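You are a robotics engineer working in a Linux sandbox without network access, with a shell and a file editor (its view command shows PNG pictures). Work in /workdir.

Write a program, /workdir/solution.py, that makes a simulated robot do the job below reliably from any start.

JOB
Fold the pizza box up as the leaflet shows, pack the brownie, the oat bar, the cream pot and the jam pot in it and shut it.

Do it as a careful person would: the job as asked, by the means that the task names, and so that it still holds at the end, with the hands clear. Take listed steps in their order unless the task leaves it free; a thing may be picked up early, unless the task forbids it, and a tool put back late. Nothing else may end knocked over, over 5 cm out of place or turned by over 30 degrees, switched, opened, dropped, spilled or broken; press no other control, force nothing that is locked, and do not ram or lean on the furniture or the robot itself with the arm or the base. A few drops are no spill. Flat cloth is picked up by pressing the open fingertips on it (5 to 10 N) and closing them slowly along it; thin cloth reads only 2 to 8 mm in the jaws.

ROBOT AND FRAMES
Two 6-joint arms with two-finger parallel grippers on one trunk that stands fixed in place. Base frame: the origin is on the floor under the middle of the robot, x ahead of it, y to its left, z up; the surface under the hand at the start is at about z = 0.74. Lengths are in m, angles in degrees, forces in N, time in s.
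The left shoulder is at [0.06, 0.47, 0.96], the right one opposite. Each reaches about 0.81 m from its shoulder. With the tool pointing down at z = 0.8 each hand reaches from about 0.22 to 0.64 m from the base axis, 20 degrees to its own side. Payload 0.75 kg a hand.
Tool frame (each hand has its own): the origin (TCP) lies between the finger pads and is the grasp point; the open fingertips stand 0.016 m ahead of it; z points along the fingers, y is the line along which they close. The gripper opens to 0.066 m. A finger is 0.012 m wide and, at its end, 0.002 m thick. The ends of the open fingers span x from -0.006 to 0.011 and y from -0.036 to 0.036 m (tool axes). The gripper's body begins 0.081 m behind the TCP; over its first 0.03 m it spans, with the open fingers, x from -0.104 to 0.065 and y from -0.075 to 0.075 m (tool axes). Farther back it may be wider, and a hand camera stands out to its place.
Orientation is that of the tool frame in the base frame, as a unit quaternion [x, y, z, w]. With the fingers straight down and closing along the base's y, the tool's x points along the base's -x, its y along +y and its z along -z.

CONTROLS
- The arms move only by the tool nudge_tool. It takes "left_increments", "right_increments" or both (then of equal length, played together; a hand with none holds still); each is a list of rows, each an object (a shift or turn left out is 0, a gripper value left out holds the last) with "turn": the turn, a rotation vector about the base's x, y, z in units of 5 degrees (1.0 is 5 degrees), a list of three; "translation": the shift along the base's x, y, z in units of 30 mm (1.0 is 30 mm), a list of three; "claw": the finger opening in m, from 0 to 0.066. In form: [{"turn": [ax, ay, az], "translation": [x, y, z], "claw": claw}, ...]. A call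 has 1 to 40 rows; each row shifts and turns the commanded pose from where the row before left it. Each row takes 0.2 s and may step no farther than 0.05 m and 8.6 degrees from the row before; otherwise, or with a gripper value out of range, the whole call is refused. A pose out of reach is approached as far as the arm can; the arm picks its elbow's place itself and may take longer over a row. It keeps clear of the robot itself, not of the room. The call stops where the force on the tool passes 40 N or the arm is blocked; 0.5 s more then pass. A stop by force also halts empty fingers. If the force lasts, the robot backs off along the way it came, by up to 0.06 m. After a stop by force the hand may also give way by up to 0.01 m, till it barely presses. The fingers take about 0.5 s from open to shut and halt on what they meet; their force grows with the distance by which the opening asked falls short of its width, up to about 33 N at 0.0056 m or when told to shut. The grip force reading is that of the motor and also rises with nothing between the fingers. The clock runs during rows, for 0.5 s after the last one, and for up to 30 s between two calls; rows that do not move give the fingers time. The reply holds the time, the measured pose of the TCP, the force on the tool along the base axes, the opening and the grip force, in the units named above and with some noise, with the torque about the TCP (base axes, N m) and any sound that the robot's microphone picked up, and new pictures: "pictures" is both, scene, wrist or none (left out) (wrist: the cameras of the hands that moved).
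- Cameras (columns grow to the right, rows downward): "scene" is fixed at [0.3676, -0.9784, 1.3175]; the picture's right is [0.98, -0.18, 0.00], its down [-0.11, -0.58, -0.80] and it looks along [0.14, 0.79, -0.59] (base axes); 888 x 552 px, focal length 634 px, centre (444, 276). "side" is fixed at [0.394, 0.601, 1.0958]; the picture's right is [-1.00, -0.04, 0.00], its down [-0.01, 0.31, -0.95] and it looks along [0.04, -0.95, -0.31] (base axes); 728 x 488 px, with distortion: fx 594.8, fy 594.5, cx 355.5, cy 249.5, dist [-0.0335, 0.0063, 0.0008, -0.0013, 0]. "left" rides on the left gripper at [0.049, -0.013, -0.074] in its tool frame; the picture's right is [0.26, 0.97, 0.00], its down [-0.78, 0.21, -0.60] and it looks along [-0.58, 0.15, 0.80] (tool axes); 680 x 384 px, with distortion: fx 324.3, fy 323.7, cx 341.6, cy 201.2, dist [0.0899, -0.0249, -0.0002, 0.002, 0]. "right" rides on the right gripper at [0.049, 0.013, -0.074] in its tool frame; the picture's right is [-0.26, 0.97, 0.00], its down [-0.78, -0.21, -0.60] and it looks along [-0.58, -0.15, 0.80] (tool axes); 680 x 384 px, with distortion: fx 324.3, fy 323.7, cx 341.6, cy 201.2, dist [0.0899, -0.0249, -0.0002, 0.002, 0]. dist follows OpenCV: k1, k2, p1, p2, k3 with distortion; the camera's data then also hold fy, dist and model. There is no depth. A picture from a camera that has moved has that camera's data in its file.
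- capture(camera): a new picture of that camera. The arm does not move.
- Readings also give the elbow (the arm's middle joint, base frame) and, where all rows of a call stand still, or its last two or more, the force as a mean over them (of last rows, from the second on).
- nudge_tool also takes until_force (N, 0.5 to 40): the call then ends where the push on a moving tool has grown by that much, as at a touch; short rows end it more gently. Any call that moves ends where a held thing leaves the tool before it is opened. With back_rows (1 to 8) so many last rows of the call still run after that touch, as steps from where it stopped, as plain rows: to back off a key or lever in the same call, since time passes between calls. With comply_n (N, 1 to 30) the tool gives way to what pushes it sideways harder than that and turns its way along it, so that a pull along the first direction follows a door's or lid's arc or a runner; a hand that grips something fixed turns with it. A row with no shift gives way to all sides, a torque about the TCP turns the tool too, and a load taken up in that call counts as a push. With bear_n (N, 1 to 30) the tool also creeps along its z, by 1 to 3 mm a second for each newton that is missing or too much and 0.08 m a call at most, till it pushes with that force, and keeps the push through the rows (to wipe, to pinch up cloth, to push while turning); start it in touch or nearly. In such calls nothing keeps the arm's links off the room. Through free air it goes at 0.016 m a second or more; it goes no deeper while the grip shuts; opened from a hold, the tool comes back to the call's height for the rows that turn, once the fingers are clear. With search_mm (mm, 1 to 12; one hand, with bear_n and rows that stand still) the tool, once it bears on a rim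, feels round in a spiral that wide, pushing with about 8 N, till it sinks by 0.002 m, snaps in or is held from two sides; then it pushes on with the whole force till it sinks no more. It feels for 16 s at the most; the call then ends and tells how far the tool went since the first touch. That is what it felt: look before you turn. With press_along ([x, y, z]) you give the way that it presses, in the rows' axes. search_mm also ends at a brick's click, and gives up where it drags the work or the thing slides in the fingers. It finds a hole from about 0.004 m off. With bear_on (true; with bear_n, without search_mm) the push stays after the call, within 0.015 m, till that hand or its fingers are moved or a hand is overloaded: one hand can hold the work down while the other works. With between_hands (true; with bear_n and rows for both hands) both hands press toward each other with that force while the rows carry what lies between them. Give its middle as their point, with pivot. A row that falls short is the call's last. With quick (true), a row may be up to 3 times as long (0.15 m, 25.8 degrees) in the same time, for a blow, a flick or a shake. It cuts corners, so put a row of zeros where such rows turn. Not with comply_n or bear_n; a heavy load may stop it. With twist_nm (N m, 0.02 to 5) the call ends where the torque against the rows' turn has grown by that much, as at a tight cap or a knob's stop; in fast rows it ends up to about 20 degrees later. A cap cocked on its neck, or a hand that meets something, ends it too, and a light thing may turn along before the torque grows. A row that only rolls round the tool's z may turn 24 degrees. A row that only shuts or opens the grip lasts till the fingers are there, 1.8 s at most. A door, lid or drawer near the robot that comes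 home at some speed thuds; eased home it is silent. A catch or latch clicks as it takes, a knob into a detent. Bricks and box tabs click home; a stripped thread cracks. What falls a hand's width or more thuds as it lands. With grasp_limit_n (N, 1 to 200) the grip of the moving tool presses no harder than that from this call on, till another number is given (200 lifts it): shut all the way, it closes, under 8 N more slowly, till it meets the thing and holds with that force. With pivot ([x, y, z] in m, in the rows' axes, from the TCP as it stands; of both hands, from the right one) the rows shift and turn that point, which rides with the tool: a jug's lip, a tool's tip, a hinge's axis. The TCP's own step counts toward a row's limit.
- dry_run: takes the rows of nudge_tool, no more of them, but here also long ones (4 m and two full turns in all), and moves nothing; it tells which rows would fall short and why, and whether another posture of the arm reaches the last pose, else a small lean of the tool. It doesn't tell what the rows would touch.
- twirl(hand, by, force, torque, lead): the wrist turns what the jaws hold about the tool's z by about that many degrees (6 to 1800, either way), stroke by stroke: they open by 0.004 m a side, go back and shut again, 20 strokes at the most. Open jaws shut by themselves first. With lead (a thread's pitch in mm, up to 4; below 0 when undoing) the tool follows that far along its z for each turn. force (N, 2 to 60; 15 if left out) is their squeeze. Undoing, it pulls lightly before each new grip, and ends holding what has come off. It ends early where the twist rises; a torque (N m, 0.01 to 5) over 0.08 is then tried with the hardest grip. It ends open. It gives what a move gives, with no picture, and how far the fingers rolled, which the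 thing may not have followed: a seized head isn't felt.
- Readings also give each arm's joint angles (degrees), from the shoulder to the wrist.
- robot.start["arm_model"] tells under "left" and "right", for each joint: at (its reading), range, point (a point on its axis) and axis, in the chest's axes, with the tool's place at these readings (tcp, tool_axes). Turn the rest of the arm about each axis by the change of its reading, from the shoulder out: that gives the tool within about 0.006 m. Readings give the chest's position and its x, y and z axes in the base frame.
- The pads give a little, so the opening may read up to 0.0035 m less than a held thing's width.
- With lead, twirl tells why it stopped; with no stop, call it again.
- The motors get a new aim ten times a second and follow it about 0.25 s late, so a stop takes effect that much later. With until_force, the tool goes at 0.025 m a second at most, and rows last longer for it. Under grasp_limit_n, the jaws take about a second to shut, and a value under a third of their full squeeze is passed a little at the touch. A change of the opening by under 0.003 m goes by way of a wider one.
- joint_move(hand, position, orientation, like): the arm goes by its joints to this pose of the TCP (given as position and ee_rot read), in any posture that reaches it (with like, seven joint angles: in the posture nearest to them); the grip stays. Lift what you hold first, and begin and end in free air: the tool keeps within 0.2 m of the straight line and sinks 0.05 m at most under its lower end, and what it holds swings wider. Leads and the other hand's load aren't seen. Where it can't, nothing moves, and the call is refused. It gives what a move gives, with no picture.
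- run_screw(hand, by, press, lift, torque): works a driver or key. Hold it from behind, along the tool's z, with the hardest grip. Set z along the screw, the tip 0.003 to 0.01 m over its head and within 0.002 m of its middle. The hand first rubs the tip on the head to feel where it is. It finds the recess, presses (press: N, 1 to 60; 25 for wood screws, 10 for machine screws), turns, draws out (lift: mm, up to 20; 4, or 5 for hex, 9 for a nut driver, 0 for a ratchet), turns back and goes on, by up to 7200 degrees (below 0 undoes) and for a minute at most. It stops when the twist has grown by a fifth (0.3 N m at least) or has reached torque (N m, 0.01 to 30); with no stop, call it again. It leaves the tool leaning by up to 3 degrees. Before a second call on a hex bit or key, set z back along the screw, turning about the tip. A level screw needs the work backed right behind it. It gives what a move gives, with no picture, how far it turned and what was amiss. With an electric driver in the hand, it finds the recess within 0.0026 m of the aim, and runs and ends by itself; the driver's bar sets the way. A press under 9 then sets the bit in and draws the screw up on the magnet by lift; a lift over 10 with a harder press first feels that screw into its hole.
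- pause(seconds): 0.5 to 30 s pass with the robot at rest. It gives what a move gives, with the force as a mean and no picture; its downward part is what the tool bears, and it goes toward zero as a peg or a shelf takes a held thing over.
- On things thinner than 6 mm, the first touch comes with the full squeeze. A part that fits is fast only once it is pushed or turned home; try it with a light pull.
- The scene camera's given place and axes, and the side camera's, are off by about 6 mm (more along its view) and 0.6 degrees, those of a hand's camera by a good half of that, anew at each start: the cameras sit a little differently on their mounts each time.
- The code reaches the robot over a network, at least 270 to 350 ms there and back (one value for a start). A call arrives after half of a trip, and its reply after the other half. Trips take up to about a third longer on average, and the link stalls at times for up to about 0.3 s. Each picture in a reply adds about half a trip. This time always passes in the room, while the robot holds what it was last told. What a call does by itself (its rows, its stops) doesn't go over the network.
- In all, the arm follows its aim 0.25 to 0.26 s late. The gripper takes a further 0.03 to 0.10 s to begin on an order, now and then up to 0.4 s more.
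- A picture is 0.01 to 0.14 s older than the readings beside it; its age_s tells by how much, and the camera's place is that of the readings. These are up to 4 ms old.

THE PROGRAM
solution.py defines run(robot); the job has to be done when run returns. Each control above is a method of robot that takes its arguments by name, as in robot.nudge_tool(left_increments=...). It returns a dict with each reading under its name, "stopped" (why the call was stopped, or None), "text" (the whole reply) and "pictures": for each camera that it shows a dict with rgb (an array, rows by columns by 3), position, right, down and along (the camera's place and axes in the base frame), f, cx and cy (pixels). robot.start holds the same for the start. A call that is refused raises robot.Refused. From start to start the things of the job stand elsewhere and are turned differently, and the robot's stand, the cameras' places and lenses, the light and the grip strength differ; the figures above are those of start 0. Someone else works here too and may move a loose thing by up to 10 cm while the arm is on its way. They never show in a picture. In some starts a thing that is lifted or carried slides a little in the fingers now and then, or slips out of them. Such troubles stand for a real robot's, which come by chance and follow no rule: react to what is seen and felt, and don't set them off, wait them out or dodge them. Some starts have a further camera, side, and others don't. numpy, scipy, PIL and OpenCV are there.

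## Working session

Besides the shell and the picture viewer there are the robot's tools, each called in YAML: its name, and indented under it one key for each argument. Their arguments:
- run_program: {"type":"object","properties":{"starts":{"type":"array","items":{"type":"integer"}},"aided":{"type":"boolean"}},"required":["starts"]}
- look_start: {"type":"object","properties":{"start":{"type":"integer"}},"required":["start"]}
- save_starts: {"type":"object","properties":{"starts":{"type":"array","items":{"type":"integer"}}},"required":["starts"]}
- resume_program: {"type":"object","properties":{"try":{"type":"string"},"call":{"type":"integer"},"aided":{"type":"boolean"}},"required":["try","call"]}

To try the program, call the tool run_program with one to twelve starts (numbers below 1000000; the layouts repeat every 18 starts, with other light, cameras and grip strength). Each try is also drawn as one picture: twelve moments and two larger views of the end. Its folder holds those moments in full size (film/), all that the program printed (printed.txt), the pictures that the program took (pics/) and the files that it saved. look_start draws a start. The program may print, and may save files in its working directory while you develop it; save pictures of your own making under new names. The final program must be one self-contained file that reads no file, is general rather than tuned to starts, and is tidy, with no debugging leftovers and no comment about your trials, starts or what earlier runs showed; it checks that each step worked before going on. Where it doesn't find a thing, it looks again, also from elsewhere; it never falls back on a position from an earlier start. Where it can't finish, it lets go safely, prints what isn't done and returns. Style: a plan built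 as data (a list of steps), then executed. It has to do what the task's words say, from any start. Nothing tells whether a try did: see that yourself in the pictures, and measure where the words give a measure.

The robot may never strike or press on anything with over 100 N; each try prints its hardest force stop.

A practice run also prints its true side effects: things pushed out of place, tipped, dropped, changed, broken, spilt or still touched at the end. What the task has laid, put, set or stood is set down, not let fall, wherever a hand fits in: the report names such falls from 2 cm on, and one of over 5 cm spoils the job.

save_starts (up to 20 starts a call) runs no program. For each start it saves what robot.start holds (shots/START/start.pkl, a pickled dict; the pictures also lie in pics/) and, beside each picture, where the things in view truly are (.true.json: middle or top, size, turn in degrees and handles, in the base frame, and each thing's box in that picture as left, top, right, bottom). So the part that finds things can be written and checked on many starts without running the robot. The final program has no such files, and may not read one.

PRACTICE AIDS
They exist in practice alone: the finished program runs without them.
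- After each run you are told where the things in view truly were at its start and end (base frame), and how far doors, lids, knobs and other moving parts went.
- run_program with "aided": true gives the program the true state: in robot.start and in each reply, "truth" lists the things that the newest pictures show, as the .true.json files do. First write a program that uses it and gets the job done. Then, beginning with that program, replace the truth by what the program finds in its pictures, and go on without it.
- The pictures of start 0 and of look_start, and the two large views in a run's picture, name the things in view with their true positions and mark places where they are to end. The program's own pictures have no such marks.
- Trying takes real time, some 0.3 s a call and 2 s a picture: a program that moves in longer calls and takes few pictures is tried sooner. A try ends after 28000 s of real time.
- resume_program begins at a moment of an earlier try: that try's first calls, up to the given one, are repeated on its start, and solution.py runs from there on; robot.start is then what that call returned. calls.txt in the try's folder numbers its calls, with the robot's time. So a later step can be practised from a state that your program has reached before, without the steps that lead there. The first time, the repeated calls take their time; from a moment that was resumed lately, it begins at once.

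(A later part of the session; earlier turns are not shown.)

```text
truly, parts that move: pizza box right side turns from 90 (shut) to 0 (open) degrees: 0 at the start, 0 to 144.1 on the way, 85.7 at the end; pizza box right front ear turns from 90 (shut) to 0 (open) degrees: -0 at the start, -22.3 to 136.2 on the way, 84.3 at the end; pizza box front wall turns from 90 (shut) to 0 (open) degrees: -0 at the start, -0.2 to 95.8 on the way, 54.5 at the end; pizza box wall top turns from 90 (shut) to 0 (open) degrees: 0 at the start, -0.1 to 112.4 on the way, 56.5 at the end; pizza box inner wall turns from 90 (shut) to 0 (open) degrees: 0 at the start, -1 to 14.5 on the way, 0.9 at the end; pizza box right back ear turns from 90 (shut) to 0 (open) degrees: 0 at the start, -22.3 to 147 on the way, 86.4 at the end; pizza box back wall turns from 90 (shut) to 0 (open) degrees: -0 at the start, -0.6 to 0.3 on the way, 0 at the end; pizza box left side turns from 90 (shut) to 0 (open) degrees: 0 at the start, 0 to 144.3 on the way, 75.2 at the end
TROUBLE 426 lock_ the box cannot be made out
END FW=54 IW=1 LBE=88 LFE=77 LS=75 RBE=86 RFE=84 RS=86 WT=56 box=[ 393. -291.  741.] 169.0 tilt=0

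start 45: the program ran to its end; ended at 2073 s after 1031 calls; force stops 12, the hardest at 54 N; side effects: none; picture: runs/098_start45/film.png
truly, at the start (base frame, m): pizza box middle [0.337, -0.196, 0.741], turned -149.0 degrees; brownie middle [0.372, 0.185, 0.757], turned -2.0 degrees; pizza box inside top [0.338, -0.197, 0.743], turned -149.0 degrees; oat bar middle [0.465, 0.173, 0.755], turned 81.0 degrees; cream pot middle [0.362, 0.076, 0.755], turned -6.0 degrees; jam pot middle [0.451, 0.067, 0.755], turned -6.0 degrees; pizza box front wall middle [0.278, -0.099, 0.741], turned to -0.0 degrees (shut 90.0, open 0.0); pizza box wall top middle [0.265, -0.078, 0.741], turned to 0.0 degrees (shut 90.0, open 0.0); pizza box left front ear middle [0.369, -0.041, 0.741], turned to -0.0 degrees (shut 90.0, open 0.0); pizza box inner wall middle [0.252, -0.057, 0.741], turned to 0.0 degrees (shut 90.0, open 0.0); pizza box left side middle [0.429, -0.139, 0.741], turned to 0.0 degrees (shut 90.0, open 0.0); pizza box right front ear middle [0.185, -0.154, 0.741], turned to -0.0 degrees (shut 90.0, open 0.0); pizza box right side middle [0.245, -0.252, 0.741], turned to 0.0 degrees (shut 90.0, open 0.0); pizza box back wall middle [0.396, -0.292, 0.741], turned to -0.0 degrees (shut 90.0, open 0.0); pizza box left back ear middle [0.488, -0.236, 0.741], turned to 0.0 degrees (shut 90.0, open 0.0); snack tray middle [0.412, 0.126, 0.742], turned -6.0 degrees
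truly, at the end (base frame, m): pizza box middle [0.474, -0.542, 0.741], turned -167.0 degrees; brownie middle [0.503, -0.58, 0.755], turned 12.0 degrees; pizza box inside top [0.475, -0.544, 0.743], turned -167.0 degrees; oat bar middle [0.488, -0.492, 0.753], turned 103.0 degrees; cream pot middle [0.399, -0.497, 0.753], turned -86.0 degrees; jam pot middle [0.444, -0.488, 0.753], turned 47.0 degrees; green napkin middle [0.434, 0.467, 0.76], its own corners [[0.451, 0.526, 0.745], [0.478, 0.444, 0.745], [0.414, 0.36, 0.751], [0.337, 0.5, 0.768]], 31% lying open; blue tea towel middle [0.3, 0.445, 0.767], its own corners [[0.359, 0.524, 0.75], [0.309, 0.477, 0.745], [0.218, 0.362, 0.746], [0.335, 0.455, 0.773]], 19% lying open; laundry tray middle [0.435, 0.47, 0.762], turned -90.0 degrees; yellow bar cloth middle [0.569, 0.453, 0.762], its own corners [[0.606, 0.558, 0.767], [0.582, 0.429, 0.745], [0.562, 0.33, 0.786], [0.483, 0.493, 0.77]], 33% lying open; pizza box wall top middle [0.454, -0.456, 0.784], turned to 92.1 degrees (shut 90.0, open 0.0); pizza box front wall middle [0.454, -0.452, 0.763], turned to 89.3 degrees (shut 90.0, open 0.0); pizza box inner wall middle [0.455, -0.459, 0.763], turned to 87.0 degrees (shut 90.0, open 0.0); pizza box left front ear middle [0.512, -0.442, 0.763], turned to 89.5 degrees (shut 90.0, open 0.0); pizza box leaflet middle [0.718, -0.175, 0.873], turned -87.0 degrees; snack tray middle [0.412, 0.126, 0.742], turned -6.0 degrees
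truly, parts that move: pizza box front wall turns from 90 (shut) to 0 (open) degrees: -0 at the start, -0.2 to 93.2 on the way, 89.3 at the end; pizza box wall top turns from 90 (shut) to 0 (open) degrees: 0 at the start, 0 to 115.3 on the way, 92.1 at the end; pizza box left front ear turns from 90 (shut) to 0 (open) degrees: -0 at the start, -23.3 to 130.6 on the way, 89.5 at the end; pizza box inner wall turns from 90 (shut) to 0 (open) degrees: 0 at the start, -1.2 to 108 on the way, 87 at the end; pizza box left side turns from 90 (shut) to 0 (open) degrees: 0 at the start, 0 to 144.4 on the way, 89.3 at the end; pizza box right front ear turns from 90 (shut) to 0 (open) degrees: -0 at the start, -27.9 to 140.4 on the way, 89.5 at the end; pizza box right side turns from 90 (shut) to 0 (open) degrees: 0 at the start, 0 to 146.4 on the way, 89.4 at the end; pizza box back wall turns from 90 (shut) to 0 (open) degrees: -0 at the start, -0.5 to 90.6 on the way, 22.7 at the end
TROUBLE 1030 shut_ the box cannot be made out
END BW=23 FW=89 IW=87 LBE=88 LFE=90 LW=85 LS=89 lid=44 LF=62 RBE=88 RFE=90 RW=96 RS=89 WT=92 box=[ 474. -542.  741.] -167.0 tilt=0

start 48: the program ran to its end; ended at 1716 s after 836 calls; force stops 0; side effects: none; picture: runs/098_start48/film.png
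truly, at the start (base frame, m): pizza box middle [0.476, -0.219, 0.741], turned -179.0 degrees; brownie middle [0.318, 0.185, 0.757], turned 76.0 degrees; pizza box inside top [0.476, -0.221, 0.743], turned -179.0 degrees; oat bar middle [0.349, 0.273, 0.755], turned 159.0 degrees; cream pot middle [0.422, 0.151, 0.755], turned 72.0 degrees; jam pot middle [0.45, 0.237, 0.755], turned 72.0 degrees; pizza box right front ear middle [0.366, -0.106, 0.741], turned to -0.0 degrees (shut 90.0, open 0.0); pizza box right side middle [0.368, -0.221, 0.741], turned to 0.0 degrees (shut 90.0, open 0.0); pizza box front wall middle [0.474, -0.106, 0.741], turned to -0.0 degrees (shut 90.0, open 0.0); pizza box wall top middle [0.474, -0.081, 0.741], turned to -0.0 degrees (shut 90.0, open 0.0); pizza box inner wall middle [0.474, -0.057, 0.741], turned to 0.0 degrees (shut 90.0, open 0.0); snack tray middle [0.384, 0.211, 0.742], turned 72.0 degrees; blue tea towel middle [0.35, 0.445, 0.767], its own corners [[0.409, 0.524, 0.75], [0.359, 0.477, 0.745], [0.268, 0.362, 0.746], [0.385, 0.455, 0.773]], 19% lying open; pizza box right back ear middle [0.37, -0.334, 0.741], turned to 0.0 degrees (shut 90.0, open 0.0); pizza box left front ear middle [0.582, -0.102, 0.741], turned to -0.0 degrees (shut 90.0, open 0.0); pizza box back wall middle [0.478, -0.333, 0.741], turned to -0.0 degrees (shut 90.0, open 0.0)
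truly, at the end (base frame, m): pizza box middle [0.406, -0.201, 0.741], turned -173.0 degrees; brownie middle [0.439, -0.24, 0.755], turned 96.0 degrees; pizza box inside top [0.406, -0.203, 0.743], turned -173.0 degrees; oat bar middle [0.433, -0.164, 0.753], turned 96.0 degrees; cream pot middle [0.369, -0.238, 0.753], turned -11.0 degrees; jam pot middle [0.372, -0.161, 0.753], turned 78.0 degrees; blue tea towel middle [0.35, 0.445, 0.767], its own corners [[0.409, 0.524, 0.75], [0.359, 0.477, 0.745], [0.268, 0.362, 0.746], [0.385, 0.455, 0.773]], 19% lying open; green napkin middle [0.484, 0.467, 0.76], its own corners [[0.501, 0.526, 0.745], [0.528, 0.444, 0.745], [0.464, 0.36, 0.751], [0.387, 0.5, 0.768]], 31% lying open; laundry tray middle [0.485, 0.47, 0.762], turned -90.0 degrees; pizza box right back ear middle [0.355, -0.297, 0.763], turned to 89.3 degrees (shut 90.0, open 0.0); pizza box back wall middle [0.417, -0.293, 0.763], turned to 87.3 degrees (shut 90.0, open 0.0); pizza box left back ear middle [0.478, -0.282, 0.763], turned to 89.4 degrees (shut 90.0, open 0.0); pizza box lid middle [0.407, -0.208, 0.781], turned to 94.9 degrees (shut 90.0, open 0.0); pizza box right lid wing middle [0.327, -0.216, 0.765], turned to 96.0 degrees (shut 90.0, open 0.0); pizza box right side middle [0.32, -0.212, 0.763], turned to 89.6 degrees (shut 90.0, open 0.0); yellow bar cloth middle [0.619, 0.453, 0.762], its own corners [[0.656, 0.558, 0.767], [0.632, 0.429, 0.745], [0.612, 0.33, 0.786], [0.533, 0.493, 0.77]], 33% lying open
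truly, parts that move: pizza box right front ear turns from 90 (shut) to 0 (open) degrees: -0 at the start, -23.4 to 137.1 on the way, 89.5 at the end; pizza box right side turns from 90 (shut) to 0 (open) degrees: 0 at the start, 0 to 144.4 on the way, 89.6 at the end; pizza box front wall turns from 90 (shut) to 0 (open) degrees: -0 at the start, -0.2 to 95.7 on the way, 89.3 at the end; pizza box wall top turns from 90 (shut) to 0 (open) degrees: -0 at the start, -0 to 112.2 on the way, 93.9 at the end; pizza box inner wall turns from 90 (shut) to 0 (open) degrees: 0 at the start, -1.1 to 108.4 on the way, 85.2 at the end; pizza box right back ear turns from 90 (shut) to 0 (open) degrees: 0 at the start, -23.4 to 147.6 on the way, 89.3 at the end; pizza box left front ear turns from 90 (shut) to 0 (open) degrees: -0 at the start, -22.5 to 132.5 on the way, 89.5 at the end; pizza box back wall turns from 90 (shut) to 0 (open) degrees: -0 at the start, -0.9 to 90.6 on the way, 87.3 at the end
MARK 834 shut_ t=1704
END BW=87 FW=89 IW=85 LBE=89 LFE=90 LW=90 LS=90 lid=95 LF=85 RBE=89 RFE=90 RW=96 RS=90 WT=94 box=[ 406. -201.  741.] -173.0 tilt=0

start 50: the program ran to its end; ended at 1859 s after 903 calls; force stops 1, the hardest at 47 N; side effects: none; picture: runs/098_start50/film.png
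truly, at the start (base frame, m): pizza box middle [0.362, -0.245, 0.741], turned -159.0 degrees; brownie middle [0.461, 0.231, 0.757], turned -67.0 degrees; pizza box inside top [0.363, -0.247, 0.743], turned -159.0 degrees; oat bar middle [0.489, 0.143, 0.755], turned 16.0 degrees; cream pot middle [0.357, 0.195, 0.755], turned -71.0 degrees; jam pot middle [0.387, 0.11, 0.755], turned -71.0 degrees; pizza box front wall middle [0.321, -0.14, 0.741], turned to -0.0 degrees (shut 90.0, open 0.0); pizza box left side middle [0.463, -0.205, 0.741], turned to 0.0 degrees (shut 90.0, open 0.0); pizza box wall top middle [0.312, -0.116, 0.741], turned to 0.0 degrees (shut 90.0, open 0.0); pizza box left front ear middle [0.421, -0.098, 0.741], turned to -0.0 degrees (shut 90.0, open 0.0); pizza box inner wall middle [0.303, -0.094, 0.741], turned to 0.0 degrees (shut 90.0, open 0.0); pizza box right side middle [0.262, -0.285, 0.741], turned to 0.0 degrees (shut 90.0, open 0.0); pizza box right front ear middle [0.22, -0.177, 0.741], turned to -0.0 degrees (shut 90.0, open 0.0); pizza box back wall middle [0.404, -0.35, 0.741], turned to -0.0 degrees (shut 90.0, open 0.0); pizza box left back ear middle [0.504, -0.31, 0.741], turned to 0.0 degrees (shut 90.0, open 0.0); snack tray middle [0.424, 0.171, 0.742], turned -71.0 degrees
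truly, at the end (base frame, m): pizza box middle [0.398, -0.195, 0.741], turned -173.0 degrees; brownie middle [0.432, -0.236, 0.755], turned 7.0 degrees; pizza box inside top [0.398, -0.197, 0.743], turned -173.0 degrees; oat bar middle [0.423, -0.157, 0.753], turned -83.0 degrees; cream pot middle [0.363, -0.232, 0.753], turned -154.0 degrees; jam pot middle [0.362, -0.156, 0.753], turned -33.0 degrees; blue tea towel middle [0.35, 0.445, 0.767], its own corners [[0.409, 0.524, 0.75], [0.359, 0.477, 0.745], [0.268, 0.362, 0.746], [0.385, 0.455, 0.773]], 19% lying open; green napkin middle [0.484, 0.467, 0.76], its own corners [[0.501, 0.526, 0.745], [0.528, 0.444, 0.745], [0.464, 0.36, 0.751], [0.387, 0.5, 0.768]], 31% lying open; laundry tray middle [0.485, 0.47, 0.762], turned -90.0 degrees; pizza box right back ear middle [0.348, -0.291, 0.763], turned to 89.3 degrees (shut 90.0, open 0.0); pizza box back wall middle [0.41, -0.287, 0.763], turned to 87.2 degrees (shut 90.0, open 0.0); pizza box left back ear middle [0.471, -0.275, 0.763], turned to 89.3 degrees (shut 90.0, open 0.0); pizza box lid middle [0.399, -0.202, 0.782], turned to 94.6 degrees (shut 90.0, open 0.0); pizza box right lid wing middle [0.319, -0.21, 0.765], turned to 96.8 degrees (shut 90.0, open 0.0); pizza box right side middle [0.312, -0.206, 0.763], turned to 89.7 degrees (shut 90.0, open 0.0); yellow bar cloth middle [0.619, 0.453, 0.762], its own corners [[0.656, 0.558, 0.767], [0.632, 0.429, 0.745], [0.612, 0.33, 0.786], [0.533, 0.493, 0.77]], 33% lying open
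truly, parts that move: pizza box front wall turns from 90 (shut) to 0 (open) degrees: -0 at the start, -0.2 to 100 on the way, 89.4 at the end; pizza box left side turns from 90 (shut) to 0 (open) degrees: 0 at the start, 0 to 143.8 on the way, 89.7 at the end; pizza box wall top turns from 90 (shut) to 0 (open) degrees: 0 at the start, 0 to 112.8 on the way, 94.8 at the end; pizza box left front ear turns from 90 (shut) to 0 (open) degrees: -0 at the start, -21.9 to 133.4 on the way, 89.5 at the end; pizza box inner wall turns from 90 (shut) to 0 (open) degrees: 0 at the start, -1.1 to 106.9 on the way, 84.3 at the end; pizza box right side turns from 90 (shut) to 0 (open) degrees: 0 at the start, 0 to 146.5 on the way, 89.7 at the end; pizza box right front ear turns from 90 (shut) to 0 (open) degrees: -0 at the start, -27.9 to 146.8 on the way, 89.5 at the end; pizza box back wall turns from 90 (shut) to 0 (open) degrees: -0 at the start, -1.1 to 90.6 on the way, 87.2 at the end
MARK 901 shut_ t=1847
END BW=87 FW=89 IW=84 LBE=89 LFE=90 LW=91 LS=90 lid=95 LF=85 RBE=89 RFE=90 RW=97 RS=90 WT=95 box=[ 398. -195.  741.] -173.0 tilt=0

start 56: the program ran to its end; ended at 1852 s after 881 calls; force stops 2, the hardest at 40 N; side effects: none; picture: runs/098_start56/film.png
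truly, at the start (base frame, m): pizza box middle [0.492, -0.311, 0.741], turned 145.0 degrees; brownie middle [0.452, 0.082, 0.757], turned 147.0 degrees; pizza box inside top [0.491, -0.313, 0.743], turned 145.0 degrees; oat bar middle [0.38, 0.141, 0.755], turned -130.0 degrees; cream pot middle [0.519, 0.17, 0.755], turned 143.0 degrees; jam pot middle [0.447, 0.224, 0.755], turned 143.0 degrees; pizza box back wall middle [0.427, -0.404, 0.741], turned to -0.0 degrees (shut 90.0, open 0.0); pizza box right side middle [0.403, -0.249, 0.741], turned to 0.0 degrees (shut 90.0, open 0.0); pizza box left side middle [0.58, -0.374, 0.741], turned to 0.0 degrees (shut 90.0, open 0.0); pizza box front wall middle [0.557, -0.219, 0.741], turned to -0.0 degrees (shut 90.0, open 0.0); pizza box right back ear middle [0.339, -0.342, 0.741], turned to 0.0 degrees (shut 90.0, open 0.0); pizza box left back ear middle [0.516, -0.466, 0.741], turned to 0.0 degrees (shut 90.0, open 0.0); pizza box wall top middle [0.571, -0.198, 0.741], turned to -0.0 degrees (shut 90.0, open 0.0); pizza box right front ear middle [0.47, -0.155, 0.741], turned to -0.0 degrees (shut 90.0, open 0.0); pizza box left front ear middle [0.646, -0.279, 0.741], turned to -0.0 degrees (shut 90.0, open 0.0); pizza box inner wall middle [0.585, -0.178, 0.741], turned to 0.0 degrees (shut 90.0, open 0.0)
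truly, at the end (base frame, m): pizza box middle [0.402, -0.201, 0.741], turned -172.0 degrees; brownie middle [0.435, -0.238, 0.755], turned -173.0 degrees; pizza box inside top [0.403, -0.203, 0.743], turned -172.0 degrees; oat bar middle [0.428, -0.161, 0.753], turned -83.0 degrees; cream pot middle [0.367, -0.236, 0.753], turned 60.0 degrees; jam pot middle [0.367, -0.162, 0.753], turned 150.0 degrees; blue tea towel middle [0.4, 0.444, 0.767], its own corners [[0.459, 0.524, 0.75], [0.409, 0.477, 0.745], [0.318, 0.362, 0.746], [0.435, 0.455, 0.773]], 19% lying open; pizza box right back ear middle [0.353, -0.297, 0.763], turned to 89.3 degrees (shut 90.0, open 0.0); green napkin middle [0.535, 0.466, 0.76], its own corners [[0.551, 0.526, 0.745], [0.578, 0.443, 0.745], [0.515, 0.359, 0.751], [0.437, 0.5, 0.768]], 31% lying open; pizza box back wall middle [0.415, -0.293, 0.763], turned to 87.2 degrees (shut 90.0, open 0.0); laundry tray middle [0.535, 0.47, 0.762], turned -90.0 degrees; pizza box left back ear middle [0.476, -0.28, 0.763], turned to 89.3 degrees (shut 90.0, open 0.0); pizza box right lid wing middle [0.324, -0.217, 0.766], turned to 96.2 degrees (shut 90.0, open 0.0); pizza box lid middle [0.403, -0.208, 0.782], turned to 94.3 degrees (shut 90.0, open 0.0); pizza box right side middle [0.317, -0.213, 0.763], turned to 89.7 degrees (shut 90.0, open 0.0); pizza box left lid wing middle [0.484, -0.195, 0.766], turned to 89.9 degrees (shut 90.0, open 0.0)
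truly, parts that move: pizza box back wall turns from 90 (shut) to 0 (open) degrees: -0 at the start, -1 to 90.6 on the way, 87.2 at the end; pizza box right side turns from 90 (shut) to 0 (open) degrees: 0 at the start, 0 to 144.8 on the way, 89.7 at the end; pizza box left side turns from 90 (shut) to 0 (open) degrees: 0 at the start, 0 to 143.7 on the way, 89.7 at the end; pizza box front wall turns from 90 (shut) to 0 (open) degrees: -0 at the start, -0.2 to 93.5 on the way, 89.4 at the end; pizza box right back ear turns from 90 (shut) to 0 (open) degrees: 0 at the start, -24.8 to 145.6 on the way, 89.3 at the end; pizza box left back ear turns from 90 (shut) to 0 (open) degrees: 0 at the start, -21.3 to 151.7 on the way, 89.3 at the end; pizza box wall top turns from 90 (shut) to 0 (open) degrees: -0 at the start, -0 to 112 on the way, 94.9 at the end; pizza box right front ear turns from 90 (shut) to 0 (open) degrees: -0 at the start, -24.8 to 139 on the way, 89.5 at the end
MARK 879 shut_ t=1840
END BW=87 FW=89 IW=84 LBE=89 LFE=90 LW=90 LS=90 lid=94 LF=85 RBE=89 RFE=90 RW=96 RS=90 WT=95 box=[ 402. -201.  741.] -172.0 tilt=0

start 57: the program ran to its end; ended at 1768 s after 892 calls; force stops 1, the hardest at 40 N; side effects: none; picture: runs/098_start57/film.png
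truly, at the start (base frame, m): pizza box middle [0.446, -0.155, 0.741], turned -164.0 degrees; brownie middle [0.643, 0.189, 0.757], turned -143.0 degrees; pizza box inside top [0.447, -0.156, 0.743], turned -164.0 degrees; oat bar middle [0.563, 0.141, 0.755], turned -60.0 degrees; cream pot middle [0.582, 0.281, 0.755], turned -147.0 degrees; jam pot middle [0.507, 0.232, 0.755], turned -147.0 degrees; pizza box right front ear middle [0.31, -0.074, 0.741], turned to -0.0 degrees (shut 90.0, open 0.0); pizza box front wall middle [0.415, -0.046, 0.741], turned to -0.0 degrees (shut 90.0, open 0.0); pizza box wall top middle [0.408, -0.022, 0.741], turned to 0.0 degrees (shut 90.0, open 0.0); pizza box inner wall middle [0.401, 0.002, 0.741], turned to 0.0 degrees (shut 90.0, open 0.0); pizza box right side middle [0.342, -0.185, 0.741], turned to 0.0 degrees (shut 90.0, open 0.0); pizza box left front ear middle [0.518, -0.014, 0.741], turned to -0.0 degrees (shut 90.0, open 0.0); snack tray middle [0.575, 0.211, 0.742], turned -147.0 degrees; pizza box left side middle [0.55, -0.125, 0.741], turned to 0.0 degrees (shut 90.0, open 0.0); pizza box right back ear middle [0.374, -0.293, 0.741], turned to 0.0 degrees (shut 90.0, open 0.0); pizza box back wall middle [0.478, -0.263, 0.741], turned to -0.0 degrees (shut 90.0, open 0.0)
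truly, at the end (base frame, m): pizza box middle [0.4, -0.195, 0.741], turned -172.0 degrees; brownie middle [0.433, -0.232, 0.755], turned -83.0 degrees; pizza box inside top [0.4, -0.197, 0.743], turned -172.0 degrees; oat bar middle [0.424, -0.159, 0.753], turned -82.0 degrees; cream pot middle [0.366, -0.23, 0.753], turned 132.0 degrees; jam pot middle [0.362, -0.159, 0.753], turned -140.0 degrees; blue tea towel middle [0.4, 0.495, 0.767], its own corners [[0.459, 0.574, 0.75], [0.409, 0.527, 0.745], [0.318, 0.412, 0.746], [0.435, 0.505, 0.773]], 19% lying open; pizza box right back ear middle [0.35, -0.291, 0.763], turned to 89.3 degrees (shut 90.0, open 0.0); green napkin middle [0.534, 0.517, 0.76], its own corners [[0.551, 0.576, 0.745], [0.578, 0.494, 0.745], [0.514, 0.41, 0.751], [0.437, 0.55, 0.768]], 31% lying open; laundry tray middle [0.535, 0.52, 0.762], turned -90.0 degrees; pizza box back wall middle [0.413, -0.287, 0.763], turned to 86.5 degrees (shut 90.0, open 0.0); pizza box lid middle [0.401, -0.203, 0.794], turned to 87.1 degrees (shut 90.0, open 0.0); pizza box right lid wing middle [0.319, -0.21, 0.778], turned to 91.2 degrees (shut 90.0, open 0.0); pizza box left back ear middle [0.473, -0.274, 0.763], turned to 89.3 degrees (shut 90.0, open 0.0); pizza box right side middle [0.314, -0.207, 0.763], turned to 89.8 degrees (shut 90.0, open 0.0); pizza box left lid wing middle [0.481, -0.187, 0.778], turned to 90.6 degrees (shut 90.0, open 0.0)
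truly, parts that move: pizza box right front ear turns from 90 (shut) to 0 (open) degrees: -0 at the start, -27.3 to 138.2 on the way, 89.5 at the end; pizza box front wall turns from 90 (shut) to 0 (open) degrees: -0 at the start, -0.2 to 95.3 on the way, 89.3 at the end; pizza box wall top turns from 90 (shut) to 0 (open) degrees: 0 at the start, 0 to 113.8 on the way, 95 at the end; pizza box inner wall turns from 90 (shut) to 0 (open) degrees: 0 at the start, -1.1 to 108.9 on the way, 84.1 at the end; pizza box right side turns from 90 (shut) to 0 (open) degrees: 0 at the start, 0 to 145.9 on the way, 89.8 at the end; pizza box left front ear turns from 90 (shut) to 0 (open) degrees: -0 at the start, -24.3 to 134.6 on the way, 89.5 at the end; pizza box left side turns from 90 (shut) to 0 (open) degrees: 0 at the start, 0 to 144.7 on the way, 89.8 at the end; pizza box right back ear turns from 90 (shut) to 0 (open) degrees: 0 at the start, -27.3 to 147.4 on the way, 89.3 at the end
MARK 890 shut_ t=1757
END BW=86 FW=89 IW=84 LBE=89 LFE=90 LW=91 LS=90 lid=87 LF=89 RBE=89 RFE=90 RW=91 RS=90 WT=95 box=[ 400. -195.  741.] -172.0 tilt=0

start 62: the program ran to its end; ended at 1882 s after 904 calls; force stops 4, the hardest at 48 N; side effects: none; picture: runs/098_start62/film.png
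truly, at the start (base frame, m): pizza box middle [0.384, -0.217, 0.741], turned -175.0 degrees; brownie middle [0.508, 0.075, 0.757], turned -169.0 degrees; pizza box inside top [0.384, -0.219, 0.743], turned -175.0 degrees; oat bar middle [0.415, 0.067, 0.755], turned -86.0 degrees; cream pot middle [0.495, 0.184, 0.755], turned -173.0 degrees; jam pot middle [0.405, 0.173, 0.755], turned -173.0 degrees; pizza box front wall middle [0.374, -0.104, 0.741], turned to -0.0 degrees (shut 90.0, open 0.0); pizza box wall top middle [0.372, -0.08, 0.741], turned to 0.0 degrees (shut 90.0, open 0.0); pizza box right side middle [0.276, -0.226, 0.741], turned to 0.0 degrees (shut 90.0, open 0.0); pizza box left side middle [0.491, -0.208, 0.741], turned to 0.0 degrees (shut 90.0, open 0.0); pizza box inner wall middle [0.37, -0.055, 0.741], turned to 0.0 degrees (shut 90.0, open 0.0); pizza box right front ear middle [0.267, -0.111, 0.741], turned to -0.0 degrees (shut 90.0, open 0.0); pizza box left front ear middle [0.482, -0.093, 0.741], turned to -0.0 degrees (shut 90.0, open 0.0); pizza box back wall middle [0.393, -0.33, 0.741], turned to -0.0 degrees (shut 90.0, open 0.0); pizza box right back ear middle [0.285, -0.338, 0.741], turned to 0.0 degrees (shut 90.0, open 0.0); pizza box left back ear middle [0.5, -0.321, 0.741], turned to 0.0 degrees (shut 90.0, open 0.0)
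truly, at the end (base frame, m): pizza box middle [0.402, -0.202, 0.741], turned -175.0 degrees; brownie middle [0.432, -0.24, 0.755], turned -86.0 degrees; pizza box inside top [0.402, -0.203, 0.743], turned -175.0 degrees; oat bar middle [0.431, -0.17, 0.753], turned -85.0 degrees; cream pot middle [0.362, -0.238, 0.753], turned 102.0 degrees; jam pot middle [0.365, -0.163, 0.753], turned -169.0 degrees; green napkin middle [0.435, 0.466, 0.76], its own corners [[0.451, 0.526, 0.745], [0.478, 0.443, 0.745], [0.415, 0.359, 0.751], [0.337, 0.5, 0.768]], 31% lying open; blue tea towel middle [0.3, 0.444, 0.767], its own corners [[0.359, 0.524, 0.75], [0.309, 0.477, 0.745], [0.218, 0.362, 0.746], [0.335, 0.455, 0.773]], 19% lying open; laundry tray middle [0.435, 0.47, 0.762], turned -90.0 degrees; pizza box right back ear middle [0.348, -0.295, 0.763], turned to 89.3 degrees (shut 90.0, open 0.0); pizza box back wall middle [0.41, -0.294, 0.763], turned to 87.1 degrees (shut 90.0, open 0.0); yellow bar cloth middle [0.569, 0.452, 0.762], its own corners [[0.607, 0.558, 0.767], [0.582, 0.429, 0.745], [0.562, 0.33, 0.786], [0.483, 0.493, 0.77]], 33% lying open; pizza box left back ear middle [0.472, -0.284, 0.763], turned to 89.3 degrees (shut 90.0, open 0.0); pizza box lid middle [0.403, -0.209, 0.784], turned to 93.4 degrees (shut 90.0, open 0.0); pizza box right lid wing middle [0.321, -0.213, 0.767], turned to 89.7 degrees (shut 90.0, open 0.0); pizza box right side middle [0.316, -0.209, 0.763], turned to 89.8 degrees (shut 90.0, open 0.0)
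truly, parts that move: pizza box front wall turns from 90 (shut) to 0 (open) degrees: -0 at the start, -0.2 to 93.7 on the way, 89.4 at the end; pizza box wall top turns from 90 (shut) to 0 (open) degrees: 0 at the start, 0 to 116.1 on the way, 94.9 at the end; pizza box right side turns from 90 (shut) to 0 (open) degrees: 0 at the start, 0 to 144.6 on the way, 89.8 at the end; pizza box left side turns from 90 (shut) to 0 (open) degrees: 0 at the start, 0 to 144.7 on the way, 89.8 at the end; pizza box inner wall turns from 90 (shut) to 0 (open) degrees: 0 at the start, -1.1 to 108.8 on the way, 84.1 at the end; pizza box right front ear turns from 90 (shut) to 0 (open) degrees: -0 at the start, -24 to 139.8 on the way, 89.5 at the end; pizza box left front ear turns from 90 (shut) to 0 (open) degrees: -0 at the start, -24.2 to 130.5 on the way, 89.5 at the end; pizza box back wall turns from 90 (shut) to 0 (open) degrees: -0 at the start, -0.7 to 90.6 on the way, 87.1 at the end
MARK 902 shut_ t=1870
END BW=87 FW=89 IW=84 LBE=89 LFE=90 LW=90 LS=90 lid=93 LF=86 RBE=89 RFE=90 RW=90 RS=90 WT=95 box=[ 402. -202.  741.] -175.0 tilt=0

start 67: the program ran to its end; ended at 1731 s after 840 calls; force stops 1, the hardest at 47 N; side effects: none; picture: runs/098_start67/film.png
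truly, at the start (base frame, m): pizza box middle [0.431, -0.146, 0.741], turned -169.0 degrees; brownie middle [0.351, 0.263, 0.757], turned 71.0 degrees; pizza box inside top [0.432, -0.147, 0.743], turned -169.0 degrees; oat bar middle [0.39, 0.347, 0.755], turned 154.0 degrees; cream pot middle [0.451, 0.219, 0.755], turned 67.0 degrees; jam pot middle [0.487, 0.301, 0.755], turned 67.0 degrees; pizza box right front ear middle [0.303, -0.054, 0.741], turned to -0.0 degrees (shut 90.0, open 0.0); pizza box front wall middle [0.409, -0.035, 0.741], turned to -0.0 degrees (shut 90.0, open 0.0); pizza box wall top middle [0.404, -0.01, 0.741], turned to 0.0 degrees (shut 90.0, open 0.0); pizza box inner wall middle [0.399, 0.014, 0.741], turned to 0.0 degrees (shut 90.0, open 0.0); pizza box right side middle [0.325, -0.167, 0.741], turned to 0.0 degrees (shut 90.0, open 0.0); snack tray middle [0.419, 0.282, 0.742], turned 67.0 degrees; pizza box left front ear middle [0.515, -0.011, 0.741], turned to -0.0 degrees (shut 90.0, open 0.0); blue tea towel middle [0.35, 0.545, 0.767], its own corners [[0.409, 0.624, 0.75], [0.359, 0.577, 0.745], [0.267, 0.462, 0.746], [0.385, 0.555, 0.773]], 19% lying open; green napkin middle [0.484, 0.567, 0.76], its own corners [[0.501, 0.626, 0.745], [0.528, 0.544, 0.745], [0.464, 0.46, 0.751], [0.387, 0.6, 0.768]], 31% lying open; pizza box left side middle [0.537, -0.124, 0.741], turned to 0.0 degrees (shut 90.0, open 0.0)
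truly, at the end (base frame, m): pizza box middle [0.397, -0.204, 0.741], turned -172.0 degrees; brownie middle [0.429, -0.243, 0.755], turned 97.0 degrees; pizza box inside top [0.397, -0.206, 0.743], turned -172.0 degrees; oat bar middle [0.42, -0.167, 0.753], turned 98.0 degrees; cream pot middle [0.361, -0.24, 0.753], turned -16.0 degrees; jam pot middle [0.362, -0.168, 0.753], turned 74.0 degrees; blue tea towel middle [0.35, 0.545, 0.767], its own corners [[0.409, 0.624, 0.75], [0.359, 0.577, 0.745], [0.267, 0.462, 0.746], [0.385, 0.555, 0.773]], 19% lying open; green napkin middle [0.484, 0.567, 0.76], its own corners [[0.501, 0.626, 0.745], [0.528, 0.544, 0.745], [0.464, 0.46, 0.751], [0.387, 0.6, 0.768]], 31% lying open; laundry tray middle [0.485, 0.57, 0.762], turned -90.0 degrees; pizza box right back ear middle [0.347, -0.3, 0.763], turned to 89.3 degrees (shut 90.0, open 0.0); pizza box back wall middle [0.409, -0.296, 0.763], turned to 87.2 degrees (shut 90.0, open 0.0); pizza box left back ear middle [0.47, -0.284, 0.763], turned to 89.3 degrees (shut 90.0, open 0.0); pizza box lid middle [0.398, -0.211, 0.783], turned to 93.8 degrees (shut 90.0, open 0.0); pizza box right lid wing middle [0.318, -0.22, 0.766], turned to 95.4 degrees (shut 90.0, open 0.0); pizza box right side middle [0.311, -0.216, 0.763], turned to 89.2 degrees (shut 90.0, open 0.0); yellow bar cloth middle [0.619, 0.553, 0.762], its own corners [[0.656, 0.658, 0.767], [0.632, 0.529, 0.745], [0.612, 0.43, 0.786], [0.533, 0.593, 0.77]], 33% lying open
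truly, parts that move: pizza box right front ear turns from 90 (shut) to 0 (open) degrees: -0 at the start, -26.6 to 137 on the way, 89.5 at the end; pizza box front wall turns from 90 (shut) to 0 (open) degrees: -0 at the start, -0.2 to 94.4 on the way, 89.3 at the end; pizza box wall top turns from 90 (shut) to 0 (open) degrees: 0 at the start, 0 to 113.3 on the way, 91.3 at the end; pizza box inner wall turns from 90 (shut) to 0 (open) degrees: 0 at the start, -1.1 to 109.5 on the way, 87.7 at the end; pizza box right side turns from 90 (shut) to 0 (open) degrees: 0 at the start, 0 to 145.6 on the way, 89.2 at the end; pizza box left front ear turns from 90 (shut) to 0 (open) degrees: -0 at the start, -19.7 to 133 on the way, 89.5 at the end; pizza box left side turns from 90 (shut) to 0 (open) degrees: 0 at the start, 0 to 143 on the way, 89.2 at the end; pizza box right lid wing turns from 90 (shut) to 0 (open) degrees: 0 at the start, 0 to 160.7 on the way, 95.4 at the end
MARK 838 shut_ t=1720
END BW=87 FW=89 IW=88 LBE=89 LFE=90 LW=90 LS=89 lid=94 LF=86 RBE=89 RFE=90 RW=95 RS=89 WT=91 box=[ 397. -204.  741.] -172.0 tilt=0

start 69: the program ran to its end; ended at 1766 s after 841 calls; force stops 1, the hardest at 42 N; side effects: none; picture: runs/098_start69/film.png
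truly, at the start (base frame, m): pizza box middle [0.36, -0.21, 0.741], turned 178.0 degrees; brownie middle [0.532, 0.143, 0.757], turned -94.0 degrees; pizza box inside top [0.36, -0.212, 0.743], turned 178.0 degrees; oat bar middle [0.516, 0.051, 0.755], turned -11.0 degrees; cream pot middle [0.423, 0.158, 0.755], turned -98.0 degrees; jam pot middle [0.41, 0.069, 0.755], turned -98.0 degrees; pizza box front wall middle [0.364, -0.097, 0.741], turned to -0.0 degrees (shut 90.0, open 0.0); pizza box wall top middle [0.365, -0.072, 0.741], turned to 0.0 degrees (shut 90.0, open 0.0); pizza box right front ear middle [0.256, -0.091, 0.741], turned to -0.0 degrees (shut 90.0, open 0.0); pizza box right side middle [0.252, -0.206, 0.741], turned to 0.0 degrees (shut 90.0, open 0.0); pizza box inner wall middle [0.366, -0.047, 0.741], turned to 0.0 degrees (shut 90.0, open 0.0); snack tray middle [0.471, 0.106, 0.742], turned -98.0 degrees; pizza box left front ear middle [0.472, -0.098, 0.741], turned to -0.0 degrees (shut 90.0, open 0.0); pizza box left side middle [0.468, -0.214, 0.741], turned to 0.0 degrees (shut 90.0, open 0.0); pizza box back wall middle [0.356, -0.323, 0.741], turned to -0.0 degrees (shut 90.0, open 0.0); pizza box right back ear middle [0.248, -0.319, 0.741], turned to 0.0 degrees (shut 90.0, open 0.0)
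truly, at the end (base frame, m): pizza box middle [0.402, -0.198, 0.741], turned -173.0 degrees; brownie middle [0.433, -0.235, 0.755], turned -84.0 degrees; pizza box inside top [0.402, -0.2, 0.743], turned -173.0 degrees; oat bar middle [0.427, -0.164, 0.753], turned -84.0 degrees; cream pot middle [0.362, -0.234, 0.753], turned 178.0 degrees; jam pot middle [0.365, -0.161, 0.753], turned -61.0 degrees; blue tea towel middle [0.35, 0.444, 0.767], its own corners [[0.409, 0.524, 0.75], [0.359, 0.477, 0.745], [0.268, 0.362, 0.746], [0.385, 0.455, 0.773]], 19% lying open; green napkin middle [0.485, 0.466, 0.76], its own corners [[0.501, 0.526, 0.745], [0.528, 0.443, 0.745], [0.465, 0.359, 0.751], [0.387, 0.5, 0.768]], 31% lying open; laundry tray middle [0.485, 0.47, 0.762], turned -90.0 degrees; pizza box right back ear middle [0.35, -0.293, 0.763], turned to 89.3 degrees (shut 90.0, open 0.0); pizza box back wall middle [0.412, -0.29, 0.763], turned to 86.5 degrees (shut 90.0, open 0.0); pizza box lid middle [0.402, -0.206, 0.793], turned to 87.5 degrees (shut 90.0, open 0.0); pizza box right lid wing middle [0.322, -0.21, 0.777], turned to 95.7 degrees (shut 90.0, open 0.0); pizza box left back ear middle [0.473, -0.279, 0.763], turned to 89.3 degrees (shut 90.0, open 0.0); pizza box right side middle [0.316, -0.208, 0.763], turned to 89.8 degrees (shut 90.0, open 0.0); yellow bar cloth middle [0.619, 0.452, 0.762], its own corners [[0.657, 0.558, 0.767], [0.632, 0.429, 0.745], [0.612, 0.33, 0.786], [0.533, 0.493, 0.77]], 33% lying open
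truly, parts that move: pizza box front wall turns from 90 (shut) to 0 (open) degrees: -0 at the start, -0.2 to 93.5 on the way, 89.3 at the end; pizza box wall top turns from 90 (shut) to 0 (open) degrees: 0 at the start, -0.1 to 111 on the way, 94.9 at the end; pizza box right front ear turns from 90 (shut) to 0 (open) degrees: -0 at the start, -27.9 to 138.5 on the way, 89.5 at the end; pizza box right side turns from 90 (shut) to 0 (open) degrees: 0 at the start, 0 to 146.4 on the way, 89.8 at the end; pizza box inner wall turns from 90 (shut) to 0 (open) degrees: 0 at the start, -0.5 to 110 on the way, 84.1 at the end; pizza box left front ear turns from 90 (shut) to 0 (open) degrees: -0 at the start, -24.4 to 131.2 on the way, 89.5 at the end; pizza box left side turns from 90 (shut) to 0 (open) degrees: 0 at the start, 0 to 144.7 on the way, 89.8 at the end; pizza box back wall turns from 90 (shut) to 0 (open) degrees: -0 at the start, -1.3 to 89.9 on the way, 86.5 at the end
MARK 839 shut_ t=1755
END BW=86 FW=89 IW=84 LBE=89 LFE=90 LW=90 LS=90 lid=88 LF=89 RBE=89 RFE=90 RW=96 RS=90 WT=95 box=[ 402. -198.  741.] -173.0 tilt=0

start 70: the program ran to its end; ended at 1640 s after 823 calls; force stops 1, the hardest at 40 N; side effects: none; picture: runs/098_start70/film.png
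truly, at the start (base frame, m): pizza box middle [0.453, -0.215, 0.741], turned 176.0 degrees; brownie middle [0.514, 0.201, 0.757], turned 171.0 degrees; pizza box inside top [0.453, -0.217, 0.743], turned 176.0 degrees; oat bar middle [0.425, 0.225, 0.755], turned -106.0 degrees; cream pot middle [0.54, 0.308, 0.755], turned 167.0 degrees; jam pot middle [0.452, 0.329, 0.755], turned 167.0 degrees; pizza box right front ear middle [0.354, -0.092, 0.741], turned to -0.0 degrees (shut 90.0, open 0.0); pizza box right side middle [0.345, -0.207, 0.741], turned to 0.0 degrees (shut 90.0, open 0.0); pizza box front wall middle [0.461, -0.103, 0.741], turned to -0.0 degrees (shut 90.0, open 0.0); pizza box wall top middle [0.463, -0.078, 0.741], turned to -0.0 degrees (shut 90.0, open 0.0); pizza box inner wall middle [0.465, -0.053, 0.741], turned to 0.0 degrees (shut 90.0, open 0.0); pizza box left front ear middle [0.569, -0.109, 0.741], turned to -0.0 degrees (shut 90.0, open 0.0); pizza box right back ear middle [0.337, -0.32, 0.741], turned to 0.0 degrees (shut 90.0, open 0.0); snack tray middle [0.483, 0.265, 0.742], turned 167.0 degrees; pizza box left side middle [0.561, -0.224, 0.741], turned to 0.0 degrees (shut 90.0, open 0.0); pizza box back wall middle [0.444, -0.328, 0.741], turned to -0.0 degrees (shut 90.0, open 0.0)
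truly, at the end (base frame, m): pizza box middle [0.392, -0.192, 0.741], turned -172.0 degrees; brownie middle [0.427, -0.229, 0.755], turned -173.0 degrees; pizza box inside top [0.392, -0.194, 0.743], turned -172.0 degrees; oat bar middle [0.418, -0.153, 0.753], turned -83.0 degrees; cream pot middle [0.356, -0.227, 0.753], turned 86.0 degrees; jam pot middle [0.356, -0.154, 0.753], turned 174.0 degrees; blue tea towel middle [0.4, 0.544, 0.767], its own corners [[0.459, 0.624, 0.75], [0.409, 0.577, 0.745], [0.318, 0.462, 0.746], [0.435, 0.555, 0.773]], 19% lying open; pizza box right back ear middle [0.342, -0.288, 0.763], turned to 89.3 degrees (shut 90.0, open 0.0); green napkin middle [0.535, 0.566, 0.76], its own corners [[0.551, 0.626, 0.745], [0.578, 0.543, 0.745], [0.515, 0.459, 0.751], [0.437, 0.6, 0.768]], 31% lying open; laundry tray middle [0.535, 0.57, 0.762], turned -90.0 degrees; pizza box back wall middle [0.404, -0.284, 0.763], turned to 87.2 degrees (shut 90.0, open 0.0); pizza box left back ear middle [0.465, -0.272, 0.763], turned to 89.3 degrees (shut 90.0, open 0.0); pizza box lid middle [0.393, -0.199, 0.782], turned to 94.6 degrees (shut 90.0, open 0.0); pizza box right lid wing middle [0.313, -0.208, 0.765], turned to 95.0 degrees (shut 90.0, open 0.0); pizza box right side middle [0.306, -0.204, 0.763], turned to 89.8 degrees (shut 90.0, open 0.0); snack tray middle [0.483, 0.265, 0.742], turned 167.0 degrees
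truly, parts that move: pizza box right front ear turns from 90 (shut) to 0 (open) degrees: -0 at the start, -24.8 to 141.3 on the way, 89.5 at the end; pizza box right side turns from 90 (shut) to 0 (open) degrees: 0 at the start, 0 to 145 on the way, 89.8 at the end; pizza box front wall turns from 90 (shut) to 0 (open) degrees: -0 at the start, -0.2 to 93 on the way, 89.4 at the end; pizza box wall top turns from 90 (shut) to 0 (open) degrees: -0 at the start, -0 to 111.3 on the way, 94.9 at the end; pizza box inner wall turns from 90 (shut) to 0 (open) degrees: 0 at the start, -1.2 to 108.8 on the way, 84.1 at the end; pizza box left front ear turns from 90 (shut) to 0 (open) degrees: -0 at the start, -22.9 to 130.8 on the way, 89.5 at the end; pizza box right back ear turns from 90 (shut) to 0 (open) degrees: 0 at the start, -24.7 to 145.2 on the way, 89.3 at the end; pizza box left side turns from 90 (shut) to 0 (open) degrees: 0 at the start, 0 to 144.2 on the way, 89.8 at the end
MARK 821 shut_ t=1628
END BW=87 FW=89 IW=84 LBE=89 LFE=90 LW=91 LS=90 lid=95 LF=85 RBE=89 RFE=90 RW=95 RS=90 WT=95 box=[ 392. -192.  741.] -172.0 tilt=0
```

```bash
cd /workdir/dev; grep -H -E "MODE|FLAPIN" ../runs/098_*/dev.log | sed -E 's/.*start([0-9]+).dev.log/\1/; s/FW=89 IW=8. LBE=.. LFE=.. LW=.. LS=..//; s/RBE=.. RFE=.. RW=.. RS=.. WT=..//' | cut -c1-140; echo; tail -n 32 ../runs/098_start42/dev.log | sed -E 's/dr=\[[^]]*\]//' | cut -c1-230
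```

```text
37:edge 272 MODE 1
37:FLAPIN 862 False BW=91  lid=84 LF=57  box=[ 399. -200.  741.] -172.0 tilt=0
37:FLAPIN 904 False BW=55  lid=48 LF=62  box=[ 421. -171.  741.] -170.0 tilt=0
37:FLAPIN 955 True BW=1  lid=98 LF=106  box=[ 462. -146.  741.] -171.0 tilt=0
40:edge 224 MODE 3
40:FLAPIN 819 True BW=87  lid=88 LF=89  box=[ 403. -200.  741.] -173.0 tilt=0
42:edge 288 MODE 1
45:edge 200 MODE 1
45:FLAPIN 866 False BW=90  lid=81 LF=68  box=[ 402. -205.  741.] -174.0 tilt=0
45:FLAPIN 913 False BW=13  lid=47 LF=61  box=[ 390. -196.  741.] -174.0 tilt=0
45:FLAPIN 959 True  lid=45 LF=60  box=[ 415. -192.  741.] -174.0 tilt=0
45:FLAPIN 1014 False BW=23  lid=45 LF=62  box=[ 434. -377.  763.] -172.0 tilt=14
48:edge 232 MODE 3
48:FLAPIN 819 True BW=87  lid=86 LF=90  box=[ 406. -201.  741.] -173.0 tilt=0
50:edge 228 MODE 2
50:FLAPIN 883 True BW=86  lid=87 LF=90  box=[ 400. -199.  741.] -173.0 tilt=0
56:edge 268 MODE 3
56:FLAPIN 861 True BW=86  lid=87 LF=90  box=[ 402. -201.  741.] -172.0 tilt=0
57:edge 280 MODE 0
57:FLAPIN 883 True BW=86  lid=86 LF=90  box=[ 401. -197.  741.] -172.0 tilt=0
62:edge 168 MODE 3
62:FLAPIN 889 True BW=89  lid=86 LF=90  box=[ 402. -201.  741.] -175.0 tilt=0
67:edge 232 MODE 3
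67:FLAPIN 825 True BW=86  lid=87 LF=90  box=[ 397. -204.  741.] -172.0 tilt=0
69:edge 224 MODE 0
69:FLAPIN 832 True BW=86  lid=88 LF=89  box=[ 402. -198.  741.] -173.0 tilt=0
70:edge 268 MODE 3
70:FLAPIN 806 True BW=87  lid=88 LF=89  box=[ 397. -206.  741.] -173.0 tilt=0

  see 236 fold_ RBE  RS=81/83 RBE=88/87 box=[ 398. -275.  169.] e=[ 5.3 -2. ] t=482
MARK 236 fold_ RBE t=482
  see 251 fold_ LBE  LS=86/86 LBE=38/37 box=[ 388. -266.  173.] e=[ 4.6 -1.5] t=509
  see 266 fold_ LBE  LS=78/79 LBE=77/77 box=[ 390. -267.  172.] e=[ 5.  -1.5] t=540
  see 281 fold_ LBE  LS=77/78 LBE=89/88 box=[ 391. -271.  172.] e=[ 4.7 -3. ] t=578
MARK 281 fold_ LBE t=578
  see 304 fold WT  WT=17/20 box=[ 389. -272.  173.] e=[ 5.6 -1.5] t=621
  see 319 fold WT  WT=33/35 box=[ 387. -278.  173.] e=[ 5.8 -0.8] t=649
  see 333 fold WT  WT=65/66 box=[ 386. -278.  173.] e=[ 5.3 -0.7] t=682
MARK 333 fold WT t=682
  see 350 fold FW  FW=21/21 WT=67/66 RS=81/82 LS=78/78 box=[ 384. -293.  173.] e=[ 5. -1.] t=712
359 fold FW r in[-18.4   4.9] out[12.3 33.3] F=[1. 1. 6.] slid=0 q4=88,38 w=41.8 g=0 stopped in row 5 (right hand): the held thing left the tool; the commanded pose   
  see 363 fold FW  FW=47/46 WT=61/63 RS=81/82 LS=80/80 box=[ 383. -297.  173.] e=[ 4.  -1.4] t=737
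  see 375 fold FW  RS=81/81 box=[ 401. -276.  170.] e=[ 4.6 -2. ] t=759
  see 391 fold FW  FW=46/52 WT=44/57 RS=81/82 LS=81/82 box=[ 399. -277.  170.] e=[ 4.6 -1.2] t=794
400 fold FW r in[-31.    5.4] out[12.8 33.6] F=[ 0.  0. -1.] slid=0 q4=66,30 w=52.1 g=0 stopped in row 5 (right hand): the force on the tool passed its limit at 40 N (t  
  see 403 fold FW  FW=57/55 WT=53/56 RS=78/78 LS=74/75 box=[ 394. -292.  170.] e=[ 4.  -0.2] t=821
MARK 403 fold FW t=821
404 lock_ r in[-32.4 103.2] out[ 33.2 104.4] F=[-1. -1.  4.] slid=4 q4=2,52 w=65.6 g=0   FW=55 IW=1 LBE=88 LFE=78 LS=75 RBE=86 RFE=81 RS=78 WT=56 box=[ 390. -292.  741.] 170.0 tilt=0
407 lock_ r in[-8.8 30.4] out[20.3 24.4] F=[-1. -2.  4.] slid=5 q4=-21,27 w=29.7 g=0   FW=55 IW=1 LBE=88 LFE=78 LS=75 RBE=86 RFE=81 RS=78 WT=56 box=[ 390. -292.  741.] 170.0 tilt=0
408 lock_ r in[ 4.2 26.8] out[ 6.1 26.4] F=[-2. -2.  8.] slid=5 q4=-22,27 w=1.9 g=30   FW=55 IW=1 LBE=88 LFE=78 LS=75 RBE=86 RFE=81 RS=78 WT=56 box=[ 390. -292.  741.] 170.0 tilt=0
409 lock_ r in[-4.5 26.9] out[-2.3 27.1] F=[7. 7. 7.] slid=2 q4=7,42 w=2.2 g=30   FW=54 IW=1 LBE=88 LFE=77 LS=75 RBE=86 RFE=89 RS=92 WT=56 box=[ 393. -291.  741.] 170.0 tilt=0
410 lock_ r in[-14.   24.6] out[16.  24.1] F=[-4. -6. -5.] slid=2 q4=-1,35 w=30.0 g=0   FW=54 IW=1 LBE=88 LFE=77 LS=75 RBE=86 RFE=84 RS=86 WT=56 box=[ 393. -291.  741.] 169.0 tilt=0
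411 lock_ r in[-32.7  93.3] out[33.2 92.9] F=[ 1.  0. -5.] slid=2 q4=1,49 w=65.9 g=0   FW=54 IW=1 LBE=88 LFE=77 LS=75 RBE=86 RFE=84 RS=86 WT=56 box=[ 393. -291.  741.] 169.0 tilt=0
  see 413 lock_  RS=84/86 RFE=80/84 box=[ 394. -313.  169.] e=[  0.9 -21.9] t=841
414 lock_ r in[-35.1  94.1] out[30.8 93. ] F=[-3. -1.  2.] slid=-5 q4=1,62 w=65.9 g=0   FW=54 IW=1 LBE=88 LFE=77 LS=75 RBE=86 RFE=84 RS=86 WT=56 box=[ 393. -291.  741.] 169.0 tilt=0
417 lock_ r in[-150.4  245.1] out[-150.3  242.4] F=[6. 5. 1.] slid=-6 q4=-1,81 w=65.9 g=0   FW=54 IW=1 LBE=88 LFE=77 LS=75 RBE=86 RFE=84 RS=86 WT=56 box=[ 393. -291.  741.] 169.0 tilt=0
420 lock_ r in[-154.   239.4] out[-121.  239.] F=[6. 6. 3.] slid=-6 q4=1,78 w=65.9 g=0   FW=54 IW=1 LBE=88 LFE=77 LS=75 RBE=86 RFE=84 RS=86 WT=56 box=[ 393. -291.  741.] 169.0 tilt=0
423 lock_ r in[-173.   240.2] out[-140.5  239.2] F=[-5. -5. -4.] slid=-6 q4=2,78 w=65.9 g=0   FW=54 IW=1 LBE=88 LFE=77 LS=75 RBE=86 RFE=84 RS=86 WT=56 box=[ 393. -291.  741.] 169.0 tilt=0
426 lock_ r in[-155.   238.2] out[-154.3  238.8] F=[6. 5. 1.] slid=-6 q4=1,78 w=65.9 g=0   FW=54 IW=1 LBE=88 LFE=77 LS=75 RBE=86 RFE=84 RS=86 WT=56 box=[ 393. -291.  741.] 169.0 tilt=0
TROUBLE 426 lock_ the box cannot be made out
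END FW=54 IW=1 LBE=88 LFE=77 LS=75 RBE=86 RFE=84 RS=86 WT=56 box=[ 393. -291.  741.] 169.0 tilt=0
```

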